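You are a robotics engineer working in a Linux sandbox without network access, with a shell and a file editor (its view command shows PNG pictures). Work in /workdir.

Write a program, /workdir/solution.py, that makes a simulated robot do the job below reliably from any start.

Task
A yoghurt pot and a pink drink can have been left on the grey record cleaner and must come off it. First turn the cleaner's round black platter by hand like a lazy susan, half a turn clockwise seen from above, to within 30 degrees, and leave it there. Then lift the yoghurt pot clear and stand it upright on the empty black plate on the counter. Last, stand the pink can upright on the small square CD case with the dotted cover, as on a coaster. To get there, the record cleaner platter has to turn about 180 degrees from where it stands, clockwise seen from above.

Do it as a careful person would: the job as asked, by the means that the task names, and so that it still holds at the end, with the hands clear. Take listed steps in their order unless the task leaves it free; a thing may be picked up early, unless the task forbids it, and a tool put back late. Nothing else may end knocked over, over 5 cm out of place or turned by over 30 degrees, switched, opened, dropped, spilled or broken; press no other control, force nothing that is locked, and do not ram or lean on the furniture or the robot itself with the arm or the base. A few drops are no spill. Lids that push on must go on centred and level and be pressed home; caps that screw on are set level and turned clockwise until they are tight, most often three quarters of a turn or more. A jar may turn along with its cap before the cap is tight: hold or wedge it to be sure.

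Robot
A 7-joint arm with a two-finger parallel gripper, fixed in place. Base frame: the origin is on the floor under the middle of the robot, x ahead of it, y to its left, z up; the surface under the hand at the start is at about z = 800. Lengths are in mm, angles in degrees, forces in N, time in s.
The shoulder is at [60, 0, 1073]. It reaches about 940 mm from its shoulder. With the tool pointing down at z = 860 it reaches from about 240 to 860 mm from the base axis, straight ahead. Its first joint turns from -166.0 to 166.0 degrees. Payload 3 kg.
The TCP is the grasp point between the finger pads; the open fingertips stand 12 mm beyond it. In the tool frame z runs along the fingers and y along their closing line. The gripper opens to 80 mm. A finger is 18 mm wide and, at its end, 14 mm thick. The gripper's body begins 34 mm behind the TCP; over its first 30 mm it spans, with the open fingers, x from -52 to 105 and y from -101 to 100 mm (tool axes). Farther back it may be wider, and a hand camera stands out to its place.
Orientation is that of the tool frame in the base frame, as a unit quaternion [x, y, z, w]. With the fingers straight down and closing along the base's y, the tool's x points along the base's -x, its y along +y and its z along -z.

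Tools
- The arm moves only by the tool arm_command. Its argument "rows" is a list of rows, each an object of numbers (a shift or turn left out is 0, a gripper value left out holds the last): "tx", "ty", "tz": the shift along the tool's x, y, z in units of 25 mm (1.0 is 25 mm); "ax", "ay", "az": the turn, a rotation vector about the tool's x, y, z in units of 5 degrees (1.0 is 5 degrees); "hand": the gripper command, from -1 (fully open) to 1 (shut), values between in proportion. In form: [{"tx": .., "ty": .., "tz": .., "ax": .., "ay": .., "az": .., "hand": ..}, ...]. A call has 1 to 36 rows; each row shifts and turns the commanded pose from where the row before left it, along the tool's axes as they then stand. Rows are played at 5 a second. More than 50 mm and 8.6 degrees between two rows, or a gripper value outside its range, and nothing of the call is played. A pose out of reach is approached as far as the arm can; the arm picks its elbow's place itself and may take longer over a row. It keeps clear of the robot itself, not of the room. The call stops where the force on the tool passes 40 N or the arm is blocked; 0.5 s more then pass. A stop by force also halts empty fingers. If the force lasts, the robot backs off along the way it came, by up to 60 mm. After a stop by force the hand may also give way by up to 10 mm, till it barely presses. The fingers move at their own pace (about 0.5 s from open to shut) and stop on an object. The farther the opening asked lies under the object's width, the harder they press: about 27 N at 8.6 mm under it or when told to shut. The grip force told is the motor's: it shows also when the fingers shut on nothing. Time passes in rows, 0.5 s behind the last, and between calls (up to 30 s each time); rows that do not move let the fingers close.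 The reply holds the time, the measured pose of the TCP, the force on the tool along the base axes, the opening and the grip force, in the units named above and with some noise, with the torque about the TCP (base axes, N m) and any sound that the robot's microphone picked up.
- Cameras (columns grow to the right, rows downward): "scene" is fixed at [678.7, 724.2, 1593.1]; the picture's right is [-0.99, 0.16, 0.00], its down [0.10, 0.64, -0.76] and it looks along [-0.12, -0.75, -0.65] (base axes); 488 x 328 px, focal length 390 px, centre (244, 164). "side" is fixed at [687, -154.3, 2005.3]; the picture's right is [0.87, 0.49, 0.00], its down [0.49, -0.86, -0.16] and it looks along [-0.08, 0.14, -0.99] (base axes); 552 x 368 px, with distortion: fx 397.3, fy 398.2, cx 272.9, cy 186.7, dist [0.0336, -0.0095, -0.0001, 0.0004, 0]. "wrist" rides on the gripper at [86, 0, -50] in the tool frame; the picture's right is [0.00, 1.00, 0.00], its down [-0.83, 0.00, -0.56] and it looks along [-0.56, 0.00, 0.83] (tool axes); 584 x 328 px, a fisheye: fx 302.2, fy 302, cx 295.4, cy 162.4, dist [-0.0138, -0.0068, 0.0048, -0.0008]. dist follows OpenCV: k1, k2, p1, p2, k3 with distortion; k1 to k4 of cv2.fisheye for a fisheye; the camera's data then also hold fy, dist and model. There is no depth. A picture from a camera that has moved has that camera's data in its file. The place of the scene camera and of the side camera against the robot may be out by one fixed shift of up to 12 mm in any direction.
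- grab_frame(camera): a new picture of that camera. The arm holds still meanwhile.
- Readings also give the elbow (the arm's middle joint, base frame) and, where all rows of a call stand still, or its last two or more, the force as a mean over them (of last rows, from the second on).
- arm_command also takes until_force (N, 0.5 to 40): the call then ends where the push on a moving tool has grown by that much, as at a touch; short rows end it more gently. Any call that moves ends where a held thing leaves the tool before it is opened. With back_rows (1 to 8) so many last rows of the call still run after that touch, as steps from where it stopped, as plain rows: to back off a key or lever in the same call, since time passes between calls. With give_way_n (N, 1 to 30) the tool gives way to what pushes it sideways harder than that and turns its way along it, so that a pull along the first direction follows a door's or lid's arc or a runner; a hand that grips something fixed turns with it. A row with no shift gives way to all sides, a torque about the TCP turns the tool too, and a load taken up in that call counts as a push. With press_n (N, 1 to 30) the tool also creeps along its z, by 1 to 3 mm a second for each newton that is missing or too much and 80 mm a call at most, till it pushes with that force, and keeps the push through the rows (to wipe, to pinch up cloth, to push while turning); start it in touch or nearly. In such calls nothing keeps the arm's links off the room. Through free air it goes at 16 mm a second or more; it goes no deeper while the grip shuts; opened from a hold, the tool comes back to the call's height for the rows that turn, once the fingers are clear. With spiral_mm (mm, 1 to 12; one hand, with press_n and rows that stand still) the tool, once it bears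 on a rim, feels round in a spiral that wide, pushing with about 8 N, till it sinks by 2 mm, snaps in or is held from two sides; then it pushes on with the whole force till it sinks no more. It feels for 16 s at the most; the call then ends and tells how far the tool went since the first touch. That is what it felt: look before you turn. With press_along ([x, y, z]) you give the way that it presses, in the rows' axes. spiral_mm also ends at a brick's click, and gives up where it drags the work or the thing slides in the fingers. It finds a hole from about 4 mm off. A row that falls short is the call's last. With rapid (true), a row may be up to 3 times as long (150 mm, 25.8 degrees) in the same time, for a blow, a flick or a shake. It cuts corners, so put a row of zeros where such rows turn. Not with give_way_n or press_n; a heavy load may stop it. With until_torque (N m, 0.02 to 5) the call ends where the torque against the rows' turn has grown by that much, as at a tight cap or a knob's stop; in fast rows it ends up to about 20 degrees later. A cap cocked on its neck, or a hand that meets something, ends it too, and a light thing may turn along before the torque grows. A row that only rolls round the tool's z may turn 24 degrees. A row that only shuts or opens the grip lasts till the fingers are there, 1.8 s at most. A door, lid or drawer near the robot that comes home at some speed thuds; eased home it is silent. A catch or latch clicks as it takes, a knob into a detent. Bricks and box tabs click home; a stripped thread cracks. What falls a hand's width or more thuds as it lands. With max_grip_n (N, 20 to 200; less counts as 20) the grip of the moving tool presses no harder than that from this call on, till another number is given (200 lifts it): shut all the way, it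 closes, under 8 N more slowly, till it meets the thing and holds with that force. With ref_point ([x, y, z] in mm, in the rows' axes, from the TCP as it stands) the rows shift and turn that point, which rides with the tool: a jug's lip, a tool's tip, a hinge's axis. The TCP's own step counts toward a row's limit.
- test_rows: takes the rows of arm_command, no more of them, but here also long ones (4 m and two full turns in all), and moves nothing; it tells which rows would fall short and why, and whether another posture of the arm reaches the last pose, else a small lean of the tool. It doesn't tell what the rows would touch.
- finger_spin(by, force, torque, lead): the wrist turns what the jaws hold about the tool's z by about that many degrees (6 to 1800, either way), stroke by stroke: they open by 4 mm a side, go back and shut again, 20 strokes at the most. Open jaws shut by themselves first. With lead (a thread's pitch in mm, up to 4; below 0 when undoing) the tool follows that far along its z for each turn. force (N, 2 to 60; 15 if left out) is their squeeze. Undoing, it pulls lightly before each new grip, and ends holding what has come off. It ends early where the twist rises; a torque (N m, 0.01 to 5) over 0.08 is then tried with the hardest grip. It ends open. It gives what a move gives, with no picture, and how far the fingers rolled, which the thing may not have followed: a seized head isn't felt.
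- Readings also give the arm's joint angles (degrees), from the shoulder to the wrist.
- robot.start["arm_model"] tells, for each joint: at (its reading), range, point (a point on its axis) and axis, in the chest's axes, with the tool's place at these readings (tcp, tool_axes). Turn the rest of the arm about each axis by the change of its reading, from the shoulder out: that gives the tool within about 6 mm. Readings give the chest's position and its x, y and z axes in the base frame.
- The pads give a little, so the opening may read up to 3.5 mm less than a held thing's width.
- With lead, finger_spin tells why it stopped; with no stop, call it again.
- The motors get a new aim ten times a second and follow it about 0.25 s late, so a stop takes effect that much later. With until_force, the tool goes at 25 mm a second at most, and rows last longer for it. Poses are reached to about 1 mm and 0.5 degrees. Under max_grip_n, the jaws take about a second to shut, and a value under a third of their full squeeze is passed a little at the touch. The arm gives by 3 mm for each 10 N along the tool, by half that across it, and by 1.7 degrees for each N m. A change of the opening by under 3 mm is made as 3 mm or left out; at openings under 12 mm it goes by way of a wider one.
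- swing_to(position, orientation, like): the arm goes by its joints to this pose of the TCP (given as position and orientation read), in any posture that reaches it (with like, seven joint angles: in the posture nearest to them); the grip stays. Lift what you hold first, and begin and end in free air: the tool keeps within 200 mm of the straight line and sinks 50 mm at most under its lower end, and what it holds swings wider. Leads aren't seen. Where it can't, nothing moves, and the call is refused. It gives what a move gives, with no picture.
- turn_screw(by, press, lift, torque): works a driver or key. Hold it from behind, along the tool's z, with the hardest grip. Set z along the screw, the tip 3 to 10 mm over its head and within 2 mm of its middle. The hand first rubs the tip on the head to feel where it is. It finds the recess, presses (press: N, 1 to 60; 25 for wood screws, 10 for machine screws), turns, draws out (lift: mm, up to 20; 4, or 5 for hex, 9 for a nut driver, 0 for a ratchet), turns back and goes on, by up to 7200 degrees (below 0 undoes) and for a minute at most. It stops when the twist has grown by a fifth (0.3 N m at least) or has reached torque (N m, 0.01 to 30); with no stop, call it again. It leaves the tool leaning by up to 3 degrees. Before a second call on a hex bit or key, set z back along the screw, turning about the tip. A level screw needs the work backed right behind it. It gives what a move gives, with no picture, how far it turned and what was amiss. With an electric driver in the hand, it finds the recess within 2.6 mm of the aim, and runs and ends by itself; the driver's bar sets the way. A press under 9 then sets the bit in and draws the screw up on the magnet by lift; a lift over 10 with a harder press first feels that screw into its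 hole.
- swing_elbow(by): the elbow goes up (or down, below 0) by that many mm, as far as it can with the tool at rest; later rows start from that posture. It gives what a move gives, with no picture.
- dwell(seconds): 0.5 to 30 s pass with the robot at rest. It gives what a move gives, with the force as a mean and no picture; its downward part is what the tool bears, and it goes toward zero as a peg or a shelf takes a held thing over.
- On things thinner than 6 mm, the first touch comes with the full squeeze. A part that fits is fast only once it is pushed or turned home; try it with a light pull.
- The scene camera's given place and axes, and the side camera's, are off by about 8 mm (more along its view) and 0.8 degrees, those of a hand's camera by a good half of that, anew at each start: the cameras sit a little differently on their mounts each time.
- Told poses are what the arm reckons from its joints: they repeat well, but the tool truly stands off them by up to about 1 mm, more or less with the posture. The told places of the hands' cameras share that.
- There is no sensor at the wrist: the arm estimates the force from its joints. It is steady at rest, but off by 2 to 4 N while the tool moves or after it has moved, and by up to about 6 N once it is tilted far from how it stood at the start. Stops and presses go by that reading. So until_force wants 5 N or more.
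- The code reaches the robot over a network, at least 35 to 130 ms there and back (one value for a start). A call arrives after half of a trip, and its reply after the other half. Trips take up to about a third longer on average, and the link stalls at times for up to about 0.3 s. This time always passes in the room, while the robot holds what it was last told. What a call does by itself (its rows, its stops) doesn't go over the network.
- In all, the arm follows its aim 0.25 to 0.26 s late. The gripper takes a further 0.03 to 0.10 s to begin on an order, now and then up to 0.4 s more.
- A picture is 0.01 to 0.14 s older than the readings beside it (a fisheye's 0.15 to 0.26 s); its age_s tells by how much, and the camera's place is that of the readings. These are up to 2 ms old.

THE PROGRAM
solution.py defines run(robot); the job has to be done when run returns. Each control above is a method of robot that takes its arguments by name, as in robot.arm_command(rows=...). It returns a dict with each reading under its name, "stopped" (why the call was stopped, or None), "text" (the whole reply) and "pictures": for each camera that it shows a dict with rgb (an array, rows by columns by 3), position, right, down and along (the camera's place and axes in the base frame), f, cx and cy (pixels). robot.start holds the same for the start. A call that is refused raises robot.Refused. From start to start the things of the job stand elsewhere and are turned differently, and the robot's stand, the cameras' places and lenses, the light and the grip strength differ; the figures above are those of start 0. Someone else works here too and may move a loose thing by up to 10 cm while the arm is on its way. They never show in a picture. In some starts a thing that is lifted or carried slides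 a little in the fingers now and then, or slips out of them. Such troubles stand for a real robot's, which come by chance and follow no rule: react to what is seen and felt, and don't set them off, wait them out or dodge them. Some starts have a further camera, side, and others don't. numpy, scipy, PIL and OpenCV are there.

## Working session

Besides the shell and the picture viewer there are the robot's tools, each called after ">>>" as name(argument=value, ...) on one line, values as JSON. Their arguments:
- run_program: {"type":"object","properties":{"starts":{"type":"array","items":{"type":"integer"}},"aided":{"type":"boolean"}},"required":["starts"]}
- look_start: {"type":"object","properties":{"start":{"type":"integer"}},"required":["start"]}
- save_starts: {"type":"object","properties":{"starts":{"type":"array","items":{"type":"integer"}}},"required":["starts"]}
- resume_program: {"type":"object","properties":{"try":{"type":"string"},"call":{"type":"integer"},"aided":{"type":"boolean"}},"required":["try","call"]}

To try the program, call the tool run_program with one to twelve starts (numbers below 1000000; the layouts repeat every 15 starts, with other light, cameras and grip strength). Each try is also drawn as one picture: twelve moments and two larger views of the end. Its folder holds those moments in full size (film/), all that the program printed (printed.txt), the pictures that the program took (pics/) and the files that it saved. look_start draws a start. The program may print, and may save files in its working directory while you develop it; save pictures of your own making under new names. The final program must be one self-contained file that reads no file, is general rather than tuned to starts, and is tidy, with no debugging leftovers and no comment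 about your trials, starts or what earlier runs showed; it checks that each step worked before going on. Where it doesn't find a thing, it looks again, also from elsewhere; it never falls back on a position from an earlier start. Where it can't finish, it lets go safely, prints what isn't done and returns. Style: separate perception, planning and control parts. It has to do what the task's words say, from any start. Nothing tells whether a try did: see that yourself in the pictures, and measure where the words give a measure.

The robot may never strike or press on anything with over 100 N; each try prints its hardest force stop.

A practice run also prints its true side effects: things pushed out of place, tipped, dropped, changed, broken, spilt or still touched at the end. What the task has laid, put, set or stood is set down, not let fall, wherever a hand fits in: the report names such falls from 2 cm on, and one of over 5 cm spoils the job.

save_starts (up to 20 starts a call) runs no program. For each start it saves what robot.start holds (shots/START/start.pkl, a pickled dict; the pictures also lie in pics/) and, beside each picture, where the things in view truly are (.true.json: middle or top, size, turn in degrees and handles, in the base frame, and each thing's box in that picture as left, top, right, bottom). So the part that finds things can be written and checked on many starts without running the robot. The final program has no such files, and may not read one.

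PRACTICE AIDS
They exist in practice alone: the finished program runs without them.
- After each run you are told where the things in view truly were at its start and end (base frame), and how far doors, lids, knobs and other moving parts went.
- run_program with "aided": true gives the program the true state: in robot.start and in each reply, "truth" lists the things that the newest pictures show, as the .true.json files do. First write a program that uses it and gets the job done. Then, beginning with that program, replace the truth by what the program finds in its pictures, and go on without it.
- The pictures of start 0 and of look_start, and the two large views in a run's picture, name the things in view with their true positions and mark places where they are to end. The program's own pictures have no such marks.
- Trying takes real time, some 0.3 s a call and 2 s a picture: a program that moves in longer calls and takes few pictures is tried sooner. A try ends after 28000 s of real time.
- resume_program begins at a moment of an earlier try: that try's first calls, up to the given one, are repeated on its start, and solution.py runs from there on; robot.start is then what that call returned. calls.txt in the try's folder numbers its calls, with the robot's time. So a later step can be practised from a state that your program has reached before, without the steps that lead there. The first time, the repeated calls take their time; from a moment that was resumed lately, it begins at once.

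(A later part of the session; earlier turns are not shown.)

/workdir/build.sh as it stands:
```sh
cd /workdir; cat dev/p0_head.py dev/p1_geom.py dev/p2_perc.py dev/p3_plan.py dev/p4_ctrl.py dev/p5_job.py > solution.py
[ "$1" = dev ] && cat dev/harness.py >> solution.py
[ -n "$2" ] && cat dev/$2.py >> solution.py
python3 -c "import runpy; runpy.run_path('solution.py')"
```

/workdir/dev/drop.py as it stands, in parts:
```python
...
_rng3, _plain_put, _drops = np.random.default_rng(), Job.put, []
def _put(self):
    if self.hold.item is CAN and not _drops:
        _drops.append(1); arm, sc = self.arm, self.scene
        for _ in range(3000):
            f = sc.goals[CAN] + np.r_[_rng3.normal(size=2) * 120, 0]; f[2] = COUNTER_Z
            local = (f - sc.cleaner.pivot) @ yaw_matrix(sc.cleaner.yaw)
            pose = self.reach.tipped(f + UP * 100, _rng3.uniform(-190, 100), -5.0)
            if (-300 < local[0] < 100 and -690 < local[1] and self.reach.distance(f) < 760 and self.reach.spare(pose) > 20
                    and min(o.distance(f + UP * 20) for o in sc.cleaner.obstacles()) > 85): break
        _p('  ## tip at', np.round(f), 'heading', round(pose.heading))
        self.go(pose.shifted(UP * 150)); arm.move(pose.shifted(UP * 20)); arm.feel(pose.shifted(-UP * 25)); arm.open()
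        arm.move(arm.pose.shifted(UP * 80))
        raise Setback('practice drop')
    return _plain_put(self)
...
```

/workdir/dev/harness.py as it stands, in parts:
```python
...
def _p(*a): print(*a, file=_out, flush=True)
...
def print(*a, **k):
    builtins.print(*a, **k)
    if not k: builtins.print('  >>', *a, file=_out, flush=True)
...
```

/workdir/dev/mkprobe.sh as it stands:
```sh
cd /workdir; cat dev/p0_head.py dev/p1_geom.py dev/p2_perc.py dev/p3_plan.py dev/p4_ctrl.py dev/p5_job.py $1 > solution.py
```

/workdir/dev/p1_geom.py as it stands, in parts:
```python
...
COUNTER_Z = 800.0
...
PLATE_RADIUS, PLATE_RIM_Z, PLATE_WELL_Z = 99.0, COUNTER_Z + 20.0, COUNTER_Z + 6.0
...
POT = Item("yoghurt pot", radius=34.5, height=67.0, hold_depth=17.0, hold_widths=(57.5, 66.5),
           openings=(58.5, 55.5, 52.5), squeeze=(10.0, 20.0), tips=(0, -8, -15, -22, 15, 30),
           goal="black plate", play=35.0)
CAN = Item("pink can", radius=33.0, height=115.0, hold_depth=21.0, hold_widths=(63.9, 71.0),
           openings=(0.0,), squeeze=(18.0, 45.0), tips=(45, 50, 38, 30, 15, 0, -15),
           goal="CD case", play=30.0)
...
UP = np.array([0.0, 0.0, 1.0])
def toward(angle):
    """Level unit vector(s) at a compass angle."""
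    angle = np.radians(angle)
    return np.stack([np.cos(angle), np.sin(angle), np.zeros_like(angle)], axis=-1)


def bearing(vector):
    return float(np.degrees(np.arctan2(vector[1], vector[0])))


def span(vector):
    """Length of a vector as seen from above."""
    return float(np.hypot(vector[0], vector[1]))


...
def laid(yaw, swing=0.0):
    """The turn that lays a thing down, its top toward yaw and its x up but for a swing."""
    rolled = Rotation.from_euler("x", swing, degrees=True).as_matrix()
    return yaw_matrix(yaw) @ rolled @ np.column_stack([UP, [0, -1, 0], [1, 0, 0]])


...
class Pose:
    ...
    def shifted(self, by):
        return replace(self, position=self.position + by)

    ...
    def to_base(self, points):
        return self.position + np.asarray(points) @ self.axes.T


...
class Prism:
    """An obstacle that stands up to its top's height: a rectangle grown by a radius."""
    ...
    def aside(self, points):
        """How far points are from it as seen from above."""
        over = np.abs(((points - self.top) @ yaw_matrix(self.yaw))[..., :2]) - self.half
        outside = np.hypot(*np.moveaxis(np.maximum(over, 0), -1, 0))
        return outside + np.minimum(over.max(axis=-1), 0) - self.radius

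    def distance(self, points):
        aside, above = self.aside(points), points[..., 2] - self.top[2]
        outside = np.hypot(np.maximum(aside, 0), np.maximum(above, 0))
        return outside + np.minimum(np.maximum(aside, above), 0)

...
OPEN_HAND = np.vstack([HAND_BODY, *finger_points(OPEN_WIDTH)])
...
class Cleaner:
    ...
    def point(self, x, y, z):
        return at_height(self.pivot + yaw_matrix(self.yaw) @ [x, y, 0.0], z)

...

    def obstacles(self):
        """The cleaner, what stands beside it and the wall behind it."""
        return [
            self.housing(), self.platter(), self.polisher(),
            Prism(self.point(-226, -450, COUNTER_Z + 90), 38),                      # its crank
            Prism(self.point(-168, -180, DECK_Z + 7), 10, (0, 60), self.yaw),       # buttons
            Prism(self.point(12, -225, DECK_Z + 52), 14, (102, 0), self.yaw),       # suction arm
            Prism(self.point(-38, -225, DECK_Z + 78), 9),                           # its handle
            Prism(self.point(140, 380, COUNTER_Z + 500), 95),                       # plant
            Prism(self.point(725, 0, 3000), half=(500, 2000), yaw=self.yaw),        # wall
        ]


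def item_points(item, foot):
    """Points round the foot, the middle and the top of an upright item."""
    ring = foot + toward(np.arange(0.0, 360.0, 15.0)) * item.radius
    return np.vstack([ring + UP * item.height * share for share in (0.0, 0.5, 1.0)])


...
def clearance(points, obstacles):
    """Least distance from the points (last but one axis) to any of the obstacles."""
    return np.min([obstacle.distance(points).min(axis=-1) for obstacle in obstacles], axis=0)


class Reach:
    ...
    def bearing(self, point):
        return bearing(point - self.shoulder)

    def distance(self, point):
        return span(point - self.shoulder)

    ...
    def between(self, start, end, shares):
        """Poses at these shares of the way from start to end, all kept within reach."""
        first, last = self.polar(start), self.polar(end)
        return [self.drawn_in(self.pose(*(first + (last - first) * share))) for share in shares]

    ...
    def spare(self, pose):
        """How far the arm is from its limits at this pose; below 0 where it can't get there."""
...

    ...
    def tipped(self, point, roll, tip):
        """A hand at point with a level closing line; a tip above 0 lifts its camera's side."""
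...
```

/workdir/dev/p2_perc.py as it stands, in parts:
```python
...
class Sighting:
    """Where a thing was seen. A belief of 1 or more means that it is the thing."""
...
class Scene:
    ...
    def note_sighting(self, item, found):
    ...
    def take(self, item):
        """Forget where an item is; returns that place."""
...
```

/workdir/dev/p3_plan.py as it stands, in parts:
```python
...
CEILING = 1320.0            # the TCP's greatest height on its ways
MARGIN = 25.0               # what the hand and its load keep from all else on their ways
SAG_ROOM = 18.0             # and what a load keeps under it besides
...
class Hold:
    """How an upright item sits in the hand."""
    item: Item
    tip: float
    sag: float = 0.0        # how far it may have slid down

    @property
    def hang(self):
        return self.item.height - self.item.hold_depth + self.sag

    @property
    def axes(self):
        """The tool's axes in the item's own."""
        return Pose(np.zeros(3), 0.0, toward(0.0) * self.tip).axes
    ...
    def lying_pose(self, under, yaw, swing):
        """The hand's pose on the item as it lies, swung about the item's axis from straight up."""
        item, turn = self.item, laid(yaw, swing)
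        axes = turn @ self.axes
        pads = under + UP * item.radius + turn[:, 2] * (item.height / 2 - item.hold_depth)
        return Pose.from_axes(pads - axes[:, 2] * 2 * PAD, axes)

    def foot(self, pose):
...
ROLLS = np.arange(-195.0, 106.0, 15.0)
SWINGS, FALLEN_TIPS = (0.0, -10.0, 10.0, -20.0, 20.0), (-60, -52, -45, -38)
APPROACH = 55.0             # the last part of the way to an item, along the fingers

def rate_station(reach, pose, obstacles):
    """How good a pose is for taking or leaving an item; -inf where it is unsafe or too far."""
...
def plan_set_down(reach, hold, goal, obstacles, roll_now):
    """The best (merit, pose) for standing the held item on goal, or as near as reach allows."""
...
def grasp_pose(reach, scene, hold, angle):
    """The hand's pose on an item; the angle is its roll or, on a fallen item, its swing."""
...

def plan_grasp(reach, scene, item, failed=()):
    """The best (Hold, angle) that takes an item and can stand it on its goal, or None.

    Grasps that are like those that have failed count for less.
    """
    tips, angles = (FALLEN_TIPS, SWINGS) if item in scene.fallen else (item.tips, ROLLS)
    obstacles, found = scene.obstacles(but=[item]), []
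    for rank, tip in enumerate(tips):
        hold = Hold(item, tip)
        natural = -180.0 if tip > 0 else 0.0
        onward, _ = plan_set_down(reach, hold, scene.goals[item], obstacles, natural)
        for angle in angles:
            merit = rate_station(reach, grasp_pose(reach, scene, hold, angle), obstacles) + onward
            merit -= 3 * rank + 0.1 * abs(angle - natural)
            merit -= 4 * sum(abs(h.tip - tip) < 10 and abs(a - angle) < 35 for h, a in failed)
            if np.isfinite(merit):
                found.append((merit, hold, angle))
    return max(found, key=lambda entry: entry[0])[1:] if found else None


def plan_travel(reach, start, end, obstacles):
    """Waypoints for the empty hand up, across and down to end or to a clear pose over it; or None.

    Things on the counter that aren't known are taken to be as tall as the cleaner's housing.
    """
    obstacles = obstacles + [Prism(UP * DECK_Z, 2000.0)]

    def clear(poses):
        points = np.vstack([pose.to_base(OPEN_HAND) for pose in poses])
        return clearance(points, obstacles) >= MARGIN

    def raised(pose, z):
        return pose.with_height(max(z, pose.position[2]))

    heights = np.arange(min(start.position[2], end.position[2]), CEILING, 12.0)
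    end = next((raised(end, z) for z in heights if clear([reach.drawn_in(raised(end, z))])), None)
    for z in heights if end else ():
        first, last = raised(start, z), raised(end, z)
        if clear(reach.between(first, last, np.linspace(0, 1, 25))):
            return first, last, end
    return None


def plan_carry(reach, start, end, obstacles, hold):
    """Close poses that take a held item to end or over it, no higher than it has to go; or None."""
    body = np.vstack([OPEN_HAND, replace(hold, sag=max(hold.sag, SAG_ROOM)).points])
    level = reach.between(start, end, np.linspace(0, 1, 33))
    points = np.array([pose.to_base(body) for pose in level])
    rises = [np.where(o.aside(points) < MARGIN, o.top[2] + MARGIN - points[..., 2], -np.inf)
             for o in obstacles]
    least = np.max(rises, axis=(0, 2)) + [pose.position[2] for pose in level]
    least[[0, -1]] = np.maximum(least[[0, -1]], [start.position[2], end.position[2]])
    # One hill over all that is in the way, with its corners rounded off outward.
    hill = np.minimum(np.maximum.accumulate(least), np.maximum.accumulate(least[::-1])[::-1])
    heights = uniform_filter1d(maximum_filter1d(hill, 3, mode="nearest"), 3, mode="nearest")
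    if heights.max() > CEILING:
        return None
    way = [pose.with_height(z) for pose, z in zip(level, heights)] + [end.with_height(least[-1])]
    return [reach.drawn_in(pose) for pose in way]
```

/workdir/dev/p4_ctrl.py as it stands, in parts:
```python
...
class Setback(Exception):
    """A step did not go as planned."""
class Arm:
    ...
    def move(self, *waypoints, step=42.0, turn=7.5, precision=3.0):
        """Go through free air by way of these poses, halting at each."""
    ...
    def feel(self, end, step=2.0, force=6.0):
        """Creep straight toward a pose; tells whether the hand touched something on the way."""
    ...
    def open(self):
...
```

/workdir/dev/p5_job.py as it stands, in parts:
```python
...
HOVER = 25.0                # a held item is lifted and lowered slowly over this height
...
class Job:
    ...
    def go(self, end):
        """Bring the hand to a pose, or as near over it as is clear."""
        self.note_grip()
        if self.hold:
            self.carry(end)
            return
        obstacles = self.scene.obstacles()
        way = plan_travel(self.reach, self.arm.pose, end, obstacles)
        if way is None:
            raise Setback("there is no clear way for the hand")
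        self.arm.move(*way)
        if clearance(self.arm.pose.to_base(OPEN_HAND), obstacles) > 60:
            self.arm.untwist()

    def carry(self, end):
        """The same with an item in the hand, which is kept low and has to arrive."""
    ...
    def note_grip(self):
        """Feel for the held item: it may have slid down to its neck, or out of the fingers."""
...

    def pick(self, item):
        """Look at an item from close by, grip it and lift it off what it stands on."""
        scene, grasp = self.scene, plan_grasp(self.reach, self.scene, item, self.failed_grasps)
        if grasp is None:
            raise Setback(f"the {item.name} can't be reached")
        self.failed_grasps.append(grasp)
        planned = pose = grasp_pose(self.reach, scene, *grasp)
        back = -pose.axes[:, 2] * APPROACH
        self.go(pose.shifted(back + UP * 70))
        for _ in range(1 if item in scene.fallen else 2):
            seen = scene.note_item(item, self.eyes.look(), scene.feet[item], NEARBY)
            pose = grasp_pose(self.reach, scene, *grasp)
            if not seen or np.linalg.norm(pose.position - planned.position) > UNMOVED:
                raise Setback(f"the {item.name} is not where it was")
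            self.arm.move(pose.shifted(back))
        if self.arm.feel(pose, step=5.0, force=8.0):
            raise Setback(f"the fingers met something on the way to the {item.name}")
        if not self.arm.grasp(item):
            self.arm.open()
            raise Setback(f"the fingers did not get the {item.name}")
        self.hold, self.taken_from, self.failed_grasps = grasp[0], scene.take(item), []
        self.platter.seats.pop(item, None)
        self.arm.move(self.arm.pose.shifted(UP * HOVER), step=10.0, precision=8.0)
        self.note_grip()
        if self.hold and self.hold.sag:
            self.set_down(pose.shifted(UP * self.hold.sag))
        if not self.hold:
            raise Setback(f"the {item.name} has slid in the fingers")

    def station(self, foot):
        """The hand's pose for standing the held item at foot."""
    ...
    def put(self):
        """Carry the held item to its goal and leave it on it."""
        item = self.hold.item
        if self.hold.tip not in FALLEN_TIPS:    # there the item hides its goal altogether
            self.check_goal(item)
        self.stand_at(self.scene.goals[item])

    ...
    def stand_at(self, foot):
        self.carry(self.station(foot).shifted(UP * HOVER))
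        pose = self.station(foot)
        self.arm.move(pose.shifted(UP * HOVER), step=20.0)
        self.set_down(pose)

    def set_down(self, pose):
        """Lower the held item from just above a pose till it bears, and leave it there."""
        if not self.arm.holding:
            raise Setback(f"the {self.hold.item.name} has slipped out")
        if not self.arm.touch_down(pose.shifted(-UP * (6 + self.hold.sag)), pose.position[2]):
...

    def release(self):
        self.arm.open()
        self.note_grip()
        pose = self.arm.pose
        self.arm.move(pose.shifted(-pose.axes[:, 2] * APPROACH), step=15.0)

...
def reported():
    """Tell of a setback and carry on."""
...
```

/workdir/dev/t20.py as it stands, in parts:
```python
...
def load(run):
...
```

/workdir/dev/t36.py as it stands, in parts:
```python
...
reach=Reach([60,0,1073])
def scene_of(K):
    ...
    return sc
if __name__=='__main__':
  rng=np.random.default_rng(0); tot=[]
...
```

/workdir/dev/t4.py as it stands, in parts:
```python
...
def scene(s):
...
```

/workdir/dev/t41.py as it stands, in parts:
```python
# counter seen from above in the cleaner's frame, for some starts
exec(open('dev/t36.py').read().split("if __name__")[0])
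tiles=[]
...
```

View /workdir/dev/counter.png

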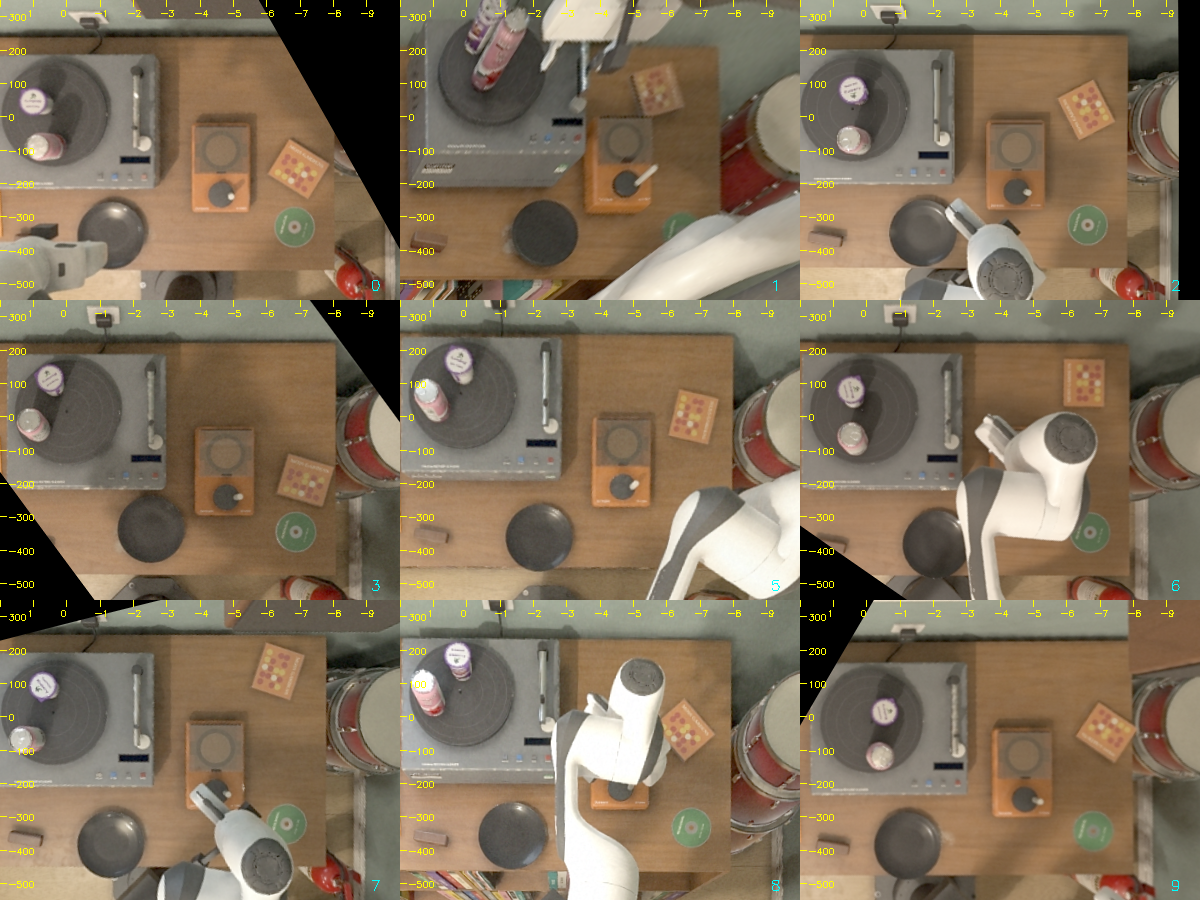

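```bash
cd /workdir && cp -r dev dev_bak_033 && cat > dev/t42.py <<'E'
# coverage of lying cans: direct erecting grasp, wider direct grasp, any grasp
exec(open('dev/t36.py').read().split("if __name__")[0])
rng=np.random.default_rng(1)
def lp(h,under,yaw,swing): return h.lying_pose(under,yaw,swing+180*(h.tip>0))
cnt=dict(n=0,direct=0,wide=0,anyg=0,near=0); use={}
for k in range(300):
    K=LAY[k%15]; sc=scene_of(K); c=sc.cleaner; sc.feet[POT]=sc.goals[POT]
    while True:
        f=c.point(rng.uniform(-120,190),rng.uniform(-740,-310),800); yaw=rng.uniform(0,360)
        pts=f+UP*33+item_points(CAN,-UP*57.5)@laid(yaw).T
        if clearance(pts,c.obstacles())>0 and span(f-sc.goals[CAN])>110: break
    sc.feet[CAN]=f; sc.fallen[CAN]=yaw; ob=sc.obstacles(but=[CAN]); cnt['n']+=1
    cnt['near']+=span(f)<960
    d=plan_grasp(reach,sc,CAN) is not None; cnt['direct']+=d
    if d: cnt['wide']+=1; cnt['anyg']+=1; continue
    sw=(0,10,-10,20,-20,28,-28)
    w=any(np.isfinite(rate_station(reach,lp(Hold(CAN,t),f,yaw,s),ob)) for t in (-60,-52,-45,-38,-30,60,66) for s in sw); cnt['wide']+=w
    ok=[(t,e) for t in (-90,-75,-60,-45,-30,90,75,60) for e in (0,180) if any(np.isfinite(rate_station(reach,lp(Hold(CAN,t),f,yaw+e,s),ob)) for s in sw)]
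    cnt['anyg']+=w or bool(ok)
    if not w:
        for o in ok: use[o]=use.get(o,0)+1
print(cnt); print(sorted(use.items(),key=lambda e:-e[1]))
E
time python3 dev/t42.py
```

```text
Traceback (most recent call last):
  File "/workdir/dev/t42.py", line 7, in <module>
    K=LAY[k%15]; sc=scene_of(K); c=sc.cleaner; sc.feet[POT]=sc.goals[POT]
      ~~~^^^^^^
KeyError: 4

real	0m0.837s
user	0m1.006s
sys	0m0.024s
```

```bash
cd /workdir && sed -i 's/K=LAY\[k%15\]/K=list(LAY.values())[k%len(LAY)]/' dev/t42.py && time python3 dev/t42.py
```

```text
{'n': 300, 'direct': 75, 'wide': 98, 'anyg': 220, 'near': 254}
[((75, 180), 71), ((90, 180), 66), ((-90, 180), 47), ((-75, 180), 44), ((60, 180), 43), ((-60, 180), 42), ((-90, 0), 37), ((-45, 180), 27), ((90, 0), 24), ((-30, 180), 16), ((-75, 0), 11), ((75, 0), 6)]
real	0m38.942s
user	0m39.077s
sys	0m0.048s
```

```bash
cd /workdir && python3 - <<'E'
import re
def sub(path, old, new):
    s=open(path).read(); assert s.count(old)==1,(path,old,s.count(old)); open(path,'w').write(s.replace(old,new))

sub('dev/p1_geom.py','''    def obstacles(self):
        """The cleaner, what stands beside it and the wall behind it."""''','''    def counter_beside(self):
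        """Places on the counter round the polisher, well away from the counter's edges."""
        return [self.point(x, y, COUNTER_Z)
                for x in range(-170, 131, 50) for y in range(-680, -359, 40)]

    def obstacles(self):
        """The cleaner, what stands beside it and the wall behind it."""''')

sub('dev/p3_plan.py','''    """How an upright item sits in the hand."""
    item: Item
    tip: float
    sag: float = 0.0        # how far it may have slid down
''','''    """How an item sits in the hand."""
    item: Item
    tip: float
    sag: float = 0.0        # how far it may have slid down
    by_foot: bool = False   # whether a lying item is taken as if its foot were its top
''')
sub('dev/p3_plan.py','''        item, turn = self.item, laid(yaw, swing)
''','''        item, turn = self.item, laid(yaw + 180.0 * self.by_foot, swing + 180.0 * (self.tip > 0))
''')
sub('dev/p3_plan.py','''SWINGS, FALLEN_TIPS = (0.0, -10.0, 10.0, -20.0, 20.0), (-60, -52, -45, -38)
''','''SWINGS = (0.0, -10.0, 10.0, -18.0, 18.0, -25.0, 25.0)
RIGHTING_TIPS = (-60, -52, -45, -38)                # these stand a fallen item up
SHIFTING_TIPS = (-90, 90, -75, 75, -60, 60, -45)    # these serve to lay it elsewhere
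''')
s=open('dev/p3_plan.py').read()
a=s.index('def plan_grasp('); b=s.index('def plan_travel(')
s=s[:a]+'''def safe_grasps(reach, scene, hold, failed):
    """The safe (merit, angle) for a hold; grasps like those that have failed count for less."""
    obstacles = scene.obstacles(but=[hold.item])
    for angle in SWINGS if hold.item in scene.fallen else ROLLS:
        merit = rate_station(reach, grasp_pose(reach, scene, hold, angle), obstacles)
        alike = sum(abs(h.tip - hold.tip) < 10 and abs(a - angle) < 35 for h, a in failed)
        if np.isfinite(merit):
            yield merit - 4 * alike, angle


def plan_grasp(reach, scene, item, failed):
    """The best (Hold, angle) that takes an item and can stand it on its goal, or None."""
    obstacles, found = scene.obstacles(but=[item]), []
    for rank, tip in enumerate(RIGHTING_TIPS if item in scene.fallen else item.tips):
        hold, natural = Hold(item, tip), -180.0 if tip > 0 else 0.0
        onward, _ = plan_set_down(reach, hold, scene.goals[item], obstacles, natural)
        if np.isfinite(onward):
            found += [(merit + onward - 3 * rank - 0.1 * abs(angle - natural), hold, angle)
                      for merit, angle in safe_grasps(reach, scene, hold, failed)]
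    return max(found, key=lambda entry: entry[0])[1:] if found else None


def plan_lay_down(reach, hold, bed, obstacles):
    """A roomy pose for the hand on an item that lies at bed (a place and a yaw), or None."""
    poses = (hold.lying_pose(*bed, swing) for swing in SWINGS)
    return next((pose for pose in poses if rate_station(reach, pose, obstacles) > 36), None)


def good_beds(reach, scene, item):
    """Places and yaws from which a lying item is easily stood up, the nearest first."""
    obstacles, beds = scene.obstacles(but=[item]), []
    taken = scene.cleaner.obstacles() + [Prism(goal, PLATE_RADIUS) for goal in scene.goals.values()]
    places = sorted(scene.cleaner.counter_beside(), key=lambda at: span(at - scene.feet[item]))
    for place, turn in itertools.product(places, (180, 150, 210, 120, 240, 90, 270)):
        yaw = reach.bearing(place) + turn
        ends = place + toward([yaw, yaw + 180.0]) * item.height / 2
        if clearance(ends, taken) > item.radius + 10 and any(
                plan_lay_down(reach, Hold(item, tip), (place, yaw), obstacles)
                for tip in RIGHTING_TIPS[:2]):
            beds.append((place, yaw))
    return beds


def plan_shift(reach, scene, item, failed):
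    """How to lay a fallen item so that it can be stood up: (grasp, bed, hand's pose) or None."""
    holds = [Hold(item, tip, by_foot=end) for tip in SHIFTING_TIPS for end in (False, True)]
    grasps = [(merit, hold, swing) for hold in holds
              for merit, swing in safe_grasps(reach, scene, hold, failed)]
    beds = good_beds(reach, scene, item) if grasps else []
    for _, hold, swing in sorted(grasps, key=lambda entry: -entry[0]):
        for bed in beds:
            if pose := plan_lay_down(reach, hold, bed, scene.obstacles(but=[item])):
                return (hold, swing), bed, pose
    return None


'''+s[b:]
open('dev/p3_plan.py','w').write(s)
E
cat > dev/t42.py <<'E'
# coverage of lying cans
exec(open('dev/t36.py').read().split("if __name__")[0])
rng=np.random.default_rng(1)
cnt=dict(n=0,direct=0,shift=0,nobed=0,noway=0,no2=0); ts=[]; ds=[]; use={}
for k in range(int(sys.argv[1])):
    K=list(LAY.values())[k%len(LAY)]; sc=scene_of(K); c=sc.cleaner; sc.feet[POT]=sc.goals[POT]
    while True:
        f=c.point(rng.uniform(-120,190),rng.uniform(-740,-310),800); yaw=rng.uniform(0,360)
        pts=f+UP*33+item_points(CAN,-UP*57.5)@laid(yaw).T
        if clearance(pts,c.obstacles())>0 and span(f-sc.goals[CAN])>110: break
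    sc.feet[CAN]=f; sc.fallen[CAN]=yaw; cnt['n']+=1
    if plan_grasp(reach,sc,CAN,[]): cnt['direct']+=1; continue
    t=time.time(); p=plan_shift(reach,sc,CAN,[]); ts.append(time.time()-t)
    if not p:
        if ts[-1]>.6: cnt['nobed']+=1; print('nobed',k,list(LAY)[k%len(LAY)],len(good_beds(reach,sc,CAN)))
        continue
    g,bed,pose=p; start=grasp_pose(reach,sc,*g); ds.append(span(bed[0]-f)); use[g[0].tip,g[0].by_foot]=use.get((g[0].tip,g[0].by_foot),0)+1
    sc.take(CAN); way=plan_carry(reach,start.shifted(UP*25),pose.shifted(UP*25),sc.obstacles(),g[0])
    if way is None: cnt['noway']+=1; continue
    sc.feet[CAN],sc.fallen[CAN]=bed
    if not plan_grasp(reach,sc,CAN,[]): cnt['no2']+=1; continue
    cnt['shift']+=1
print(cnt,'t',np.round(np.percentile(ts,[50,90,100]),1),'d',np.round(np.percentile(ds,[10,50,90]))); print(use)
E
time python3 dev/t42.py 150; python3 - <<'E'
import pickle
s=pickle.load(open('/workdir/shots/0/start.pkl','rb')); print(s['arm_model']['range'])
E
```

```text
nobed 19 8 13
nobed 24 12 16
nobed 30 3 12
nobed 38 12 16
nobed 39 14 16
nobed 61 8 13
nobed 72 3 12
nobed 80 12 16
nobed 86 3 12
nobed 106 0 31
nobed 114 3 12
nobed 134 0 31
nobed 145 8 13
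{'n': 150, 'direct': 34, 'shift': 45, 'nobed': 13, 'noway': 13, 'no2': 0} t [0.6 0.8 2. ] d [ 30. 112. 349.]
{(-60, True): 1, (-90, True): 10, (-90, False): 11, (60, False): 4, (-75, True): 5, (90, True): 12, (75, False): 4, (-75, False): 2, (90, False): 6, (75, True): 2, (60, True): 1}
[[-164.0, 164.0], [-99.0, 99.0], [-164.0, 164.0], [6.0, 174.0], [-164.0, 164.0], [-33.0, 179.0], [-209.0, 119.0]]
real	1m21.866s
user	1m21.946s
sys	0m0.048s
```

```bash
cd /workdir && python3 - <<'E'
def sub(path, old, new):
    s=open(path).read(); assert s.count(old)==1,(path,old,s.count(old)); open(path,'w').write(s.replace(old,new))
sub('dev/p3_plan.py','''def plan_lay_down(reach, hold, bed, obstacles):
    """A roomy pose for the hand on an item that lies at bed (a place and a yaw), or None."""
    poses = (hold.lying_pose(*bed, swing) for swing in SWINGS)
    return next((pose for pose in poses if rate_station(reach, pose, obstacles) > 36), None)
''','''def pose_at_bed(reach, hold, bed, obstacles, least):
    """A pose of at least that merit on an item that lies at bed (a place and a yaw), or None."""
    poses = (hold.lying_pose(*bed, swing) for swing in SWINGS)
    return next((pose for pose in poses if rate_station(reach, pose, obstacles) > least), None)
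''')
sub('dev/p3_plan.py','''itertools.product(places, (180, 150, 210, 120, 240, 90, 270)):''','''itertools.product(places, sorted(range(-180, 180, 20), key=abs)):''')
sub('dev/p3_plan.py','''yaw = reach.bearing(place) + turn''','''yaw = reach.bearing(place) + 180.0 + turn''')
sub('dev/p3_plan.py','''plan_lay_down(reach, Hold(item, tip), (place, yaw), obstacles)''','''pose_at_bed(reach, Hold(item, tip), (place, yaw), obstacles, least=32)''')
sub('dev/p3_plan.py','''plan_lay_down(reach, hold, bed, scene.obstacles(but=[item])):''','''pose_at_bed(reach, hold, bed, scene.obstacles(but=[item]), least=20):''')
sub('dev/t42.py',"if way is None: cnt['noway']+=1; continue","""if way is None:
        cnt['noway']+=1; wall=sc.obstacles()[-2]; body=np.vstack([OPEN_HAND,g[0].points])
        print('noway',[int(wall.aside(q.to_base(body)).min()) for q in reach.between(start,pose,np.linspace(0,1,9))]); continue""")
E
time python3 dev/t42.py 150
```

```text
noway [39, 85, 112, 153, 223, 258, 256, 280, 319]
noway [19, 21, 22, 23, 23, 24, 25, 26, 27]
noway [45, 41, 43, 47, 39, 36, 36, 35, 40]
noway [6, 62, 99, 146, 216, 253, 257, 276, 313]
noway [19, 33, 53, 86, 128, 170, 189, 194, 204]
noway [66, 63, 55, 48, 43, 38, 35, 32, 31]
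noway [22, 34, 55, 75, 80, 76, 58, 47, 45]
noway [35, 41, 49, 44, 42, 42, 45, 44, 45]
noway [13, 10, 9, 11, 16, 21, 21, 24, 29]
noway [16, 44, 74, 106, 141, 168, 196, 225, 257]
noway [54, 50, 47, 45, 41, 34, 29, 25, 22]
noway [21, 17, 18, 30, 57, 76, 68, 41, 32]
noway [25, 28, 23, 18, 20, 29, 42, 41, 45]
noway [12, 14, 17, 20, 24, 28, 33, 39, 45]
noway [17, 46, 77, 109, 143, 178, 214, 246, 273]
noway [12, 13, 16, 19, 22, 26, 29, 25, 21]
noway [4, 12, 20, 16, 17, 21, 22, 26, 34]
noway [15, 27, 48, 72, 78, 77, 58, 47, 45]
noway [35, 67, 103, 128, 151, 179, 209, 233, 260]
{'n': 150, 'direct': 34, 'shift': 52, 'nobed': 0, 'noway': 19, 'no2': 0} t [1.2 1.5 1.9] d [ 28.  83. 329.]
{(-60, True): 1, (-90, True): 11, (-90, False): 11, (60, False): 4, (-75, True): 10, (90, True): 16, (-45, True): 1, (75, False): 4, (-75, False): 2, (75, True): 4, (90, False): 5, (60, True): 2}
real	1m59.397s
user	1m59.413s
sys	0m0.060s
```

```bash
cd /workdir && python3 - <<'E'
def sub(path, old, new):
    s=open(path).read(); assert s.count(old)==1,(path,old,s.count(old)); open(path,'w').write(s.replace(old,new))
sub('dev/p3_plan.py','''    body = np.vstack([OPEN_HAND, replace(hold, sag=max(hold.sag, SAG_ROOM)).points])
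    level = reach.between(start, end, np.linspace(0, 1, 33))
    points = np.array([pose.to_base(body) for pose in level])
    rises = [np.where(o.aside(points) < MARGIN, o.top[2] + MARGIN - points[..., 2], -np.inf)
             for o in obstacles]
    least = np.max(rises, axis=(0, 2)) + [pose.position[2] for pose in level]
''','''    level = reach.between(start, end, np.linspace(0, 1, 33))
    sunk = UP * max(SAG_ROOM - hold.sag, 0.0)
    points = np.array([np.vstack([pose.to_base(OPEN_HAND), pose.to_base(hold.points) - sunk])
                       for pose in level])

    def rise(obstacle):
        """What each pose has to rise by; of a wall it is enough not to come nearer."""
        aside, top = obstacle.aside(points), obstacle.top[2]
        margin = MARGIN if top < CEILING else min(MARGIN, aside[0].min() - 1.0)
        return np.where(aside < margin, top + MARGIN - points[..., 2], -np.inf).max(axis=1)

    least = np.max([rise(o) for o in obstacles], axis=0) + [pose.position[2] for pose in level]
''')
s=open('dev/p3_plan.py').read()
a=s.index('def plan_shift('); b=s.index('def plan_travel(')
shift=s[a:b]; s=s[:a]+s[b:]
a=s.index('def pose_at_bed('); b=s.index('def plan_travel(')
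beds=s[a:b]; s=s[:a]+s[b:]
s=s.rstrip('\n')+'\n\n\n'+beds+'''def plan_shift(reach, scene, item, failed):
    """How to lay a fallen item so that it can be stood up: (grasp, bed, hand's pose) or None."""
    holds = [Hold(item, tip, by_foot=end) for tip in SHIFTING_TIPS for end in (False, True)]
    grasps = [(merit, hold, swing) for hold in holds
              for merit, swing in safe_grasps(reach, scene, hold, failed)]
    obstacles, beds = scene.obstacles(but=[item]), good_beds(reach, scene, item) if grasps else []
    for _, hold, swing in sorted(grasps, key=lambda entry: -entry[0]):
        start = grasp_pose(reach, scene, hold, swing)
        for bed in beds:
            end = pose_at_bed(reach, hold, bed, obstacles, least=20)
            if end and plan_carry(reach, start, end, obstacles, hold):
                return (hold, swing), bed, end
    return None


'''
open('dev/p3_plan.py','w').write(s)
sub('dev/t42.py',"    sc.take(CAN); way=","    if not plan_travel(reach,reach.pose(20,600,1150),start.shifted(UP*70-start.axes[:,2]*55),sc.obstacles()): cnt['notravel']=cnt.get('notravel',0)+1; continue\n    sc.take(CAN); way=")
E
time python3 dev/t42.py 150
```

```text
{'n': 150, 'direct': 34, 'shift': 71, 'nobed': 0, 'noway': 0, 'no2': 0} t [1.2 1.6 1.9] d [ 30.  92. 334.]
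{(-60, True): 1, (-90, True): 11, (-90, False): 11, (60, False): 4, (-75, True): 10, (90, True): 16, (-45, True): 1, (75, False): 4, (-75, False): 2, (75, True): 4, (90, False): 5, (60, True): 2}
real	2m4.875s
user	2m4.887s
sys	0m0.068s
```

```bash
cd /workdir && python3 - <<'E'
def sub(path, old, new):
    s=open(path).read(); assert s.count(old)==1,(path,old,s.count(old)); open(path,'w').write(s.replace(old,new))
sub('dev/p5_job.py','''    def pick(self, item):
        """Look at an item from close by, grip it and lift it off what it stands on."""
        scene, grasp = self.scene, plan_grasp(self.reach, self.scene, item, self.failed_grasps)
        if grasp is None:
            raise Setback(f"the {item.name} can't be reached")
        self.failed_grasps.append(grasp)
''','''    def pick(self, item):
        """Take an item up in a way that lets the hand stand it on its goal."""
        grasp = plan_grasp(self.reach, self.scene, item, self.failed_grasps)
        if grasp is None and item in self.scene.fallen:
            self.shift(item)
            grasp = plan_grasp(self.reach, self.scene, item, self.failed_grasps)
        if grasp is None:
            raise Setback(f"the {item.name} can't be reached")
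        self.lift(item, grasp)

    def shift(self, item):
        """Lay a fallen item nearer, or the other way round, so that it can be stood up."""
        plan = plan_shift(self.reach, self.scene, item, self.failed_grasps)
        if plan is None:
            raise Setback(f"the {item.name} can't be reached")
        grasp, (place, yaw), pose = plan
        try:
            self.lift(item, grasp)
            self.carry(pose.shifted(UP * HOVER))
            self.set_down(pose)
        finally:
            self.let_down()
        self.scene.note_sighting(item, Sighting(place, 1.0, yaw))

    def lift(self, item, grasp):
        """Look at an item from close by, grip it and lift it off what it rests on."""
        scene = self.scene
        self.failed_grasps.append(grasp)
''')
sub('dev/p5_job.py','''        if self.hold.tip not in FALLEN_TIPS:    # there the item hides its goal altogether''','''        if self.hold.tip not in RIGHTING_TIPS:      # there the item hides its goal altogether''')
sub('dev/p5_job.py','''        pose = self.station(foot)
        self.arm.move(pose.shifted(UP * HOVER), step=20.0)
        self.set_down(pose)

    def set_down(self, pose):
        """Lower the held item from just above a pose till it bears, and leave it there."""
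        if not self.arm.holding:
''','''        self.set_down(self.station(foot))

    def set_down(self, pose):
        """Lower the held item from above a pose till it bears, and leave it there."""
        self.arm.move(pose.shifted(UP * HOVER), step=20.0)
        if not self.arm.holding:
''')
sub('dev/p5_job.py','''    def release(self):''','''    def let_down(self):
        """Lower an item that is still held onto whatever is beneath it, and let go."""
        self.note_grip()
        if self.hold:
            lowest = self.arm.pose.to_base(self.hold.points)[:, 2].min()
            with reported():
                self.arm.feel(self.arm.pose.shifted(UP * (COUNTER_Z - 5.0 - lowest)))
            self.release()

    def release(self):''')
sub('dev/p5_job.py','''            self.note_grip()
            if self.hold:
                pose = self.arm.pose
                self.arm.feel(pose.shifted(UP * (COUNTER_Z - 5.0 - self.hold.foot(pose)[2])))
                self.release()
            self.arm.open()
''','''            self.let_down()
            self.arm.open()
''')
s=open('dev/drop.py').read()
a=s.index('        for _ in range(3000)'); b=s.index("        raise Setback('practice drop')")
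s=s[:a]+'''        import copy
        for _ in range(3000):
            f = sc.cleaner.point(_rng3.uniform(-100, 170), _rng3.uniform(-690, -330), COUNTER_Z)
            pose = self.reach.tipped(f + UP * 100, _rng3.uniform(-194, 100), self.hold.tip - 48.0)
            under = f - toward(pose.heading) * 10
            if not (self.reach.spare(pose) > 8 and self.reach.spare(pose.shifted(UP * 100)) > 4 and span(under - sc.goals[CAN]) > 125
                    and min(o.distance(f + UP * 20) for o in sc.cleaner.obstacles()) > 75 and clearance(pose.to_base(OPEN_HAND), sc.obstacles()) > 30): continue
            s2 = copy.copy(sc); s2.feet = {**sc.feet, CAN: under}; s2.fallen = {CAN: pose.heading}
            if plan_grasp(self.reach, s2, CAN, []) is None: break
        _p('  ## tip at', np.round(f), 'heading', round(pose.heading))
        self.go(pose.shifted(UP * 60)); arm.move(pose.shifted(UP * 20)); arm.feel(pose.shifted(-UP * 25)); arm.open()
        arm.move(arm.pose.shifted(UP * 80))
'''+s[b:]
s+='''
_ps = plan_shift
def plan_shift(*a):
    r = _ps(*a); _p('  ## shift', r and (r[0][0].tip, r[0][0].by_foot, r[0][1], np.round(r[1][0]), round(r[1][1]))); return r
'''
open('dev/drop.py','w').write(s)
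E
grep -n "sag" dev/p5_job.py; bash build.sh dev drop; awk 'length>100' dev/p[0-5]_*.py
```

```text
259:            self.hold = replace(self.hold, sag=28.0)
316:        if self.hold and self.hold.sag:
317:            self.set_down(pose.shifted(UP * self.hold.sag))
357:        if not self.arm.touch_down(pose.shifted(-UP * (6 + self.hold.sag)), pose.position[2]):
```

```bash
cd /workdir && sed -i 's/self.set_down(pose.shifted(UP \* self.hold.sag))/self.set_down(pose)/' dev/p5_job.py && bash build.sh dev drop && python3 -c "import ast;ast.parse(open('solution.py').read())"
```

```text
(no output)
```

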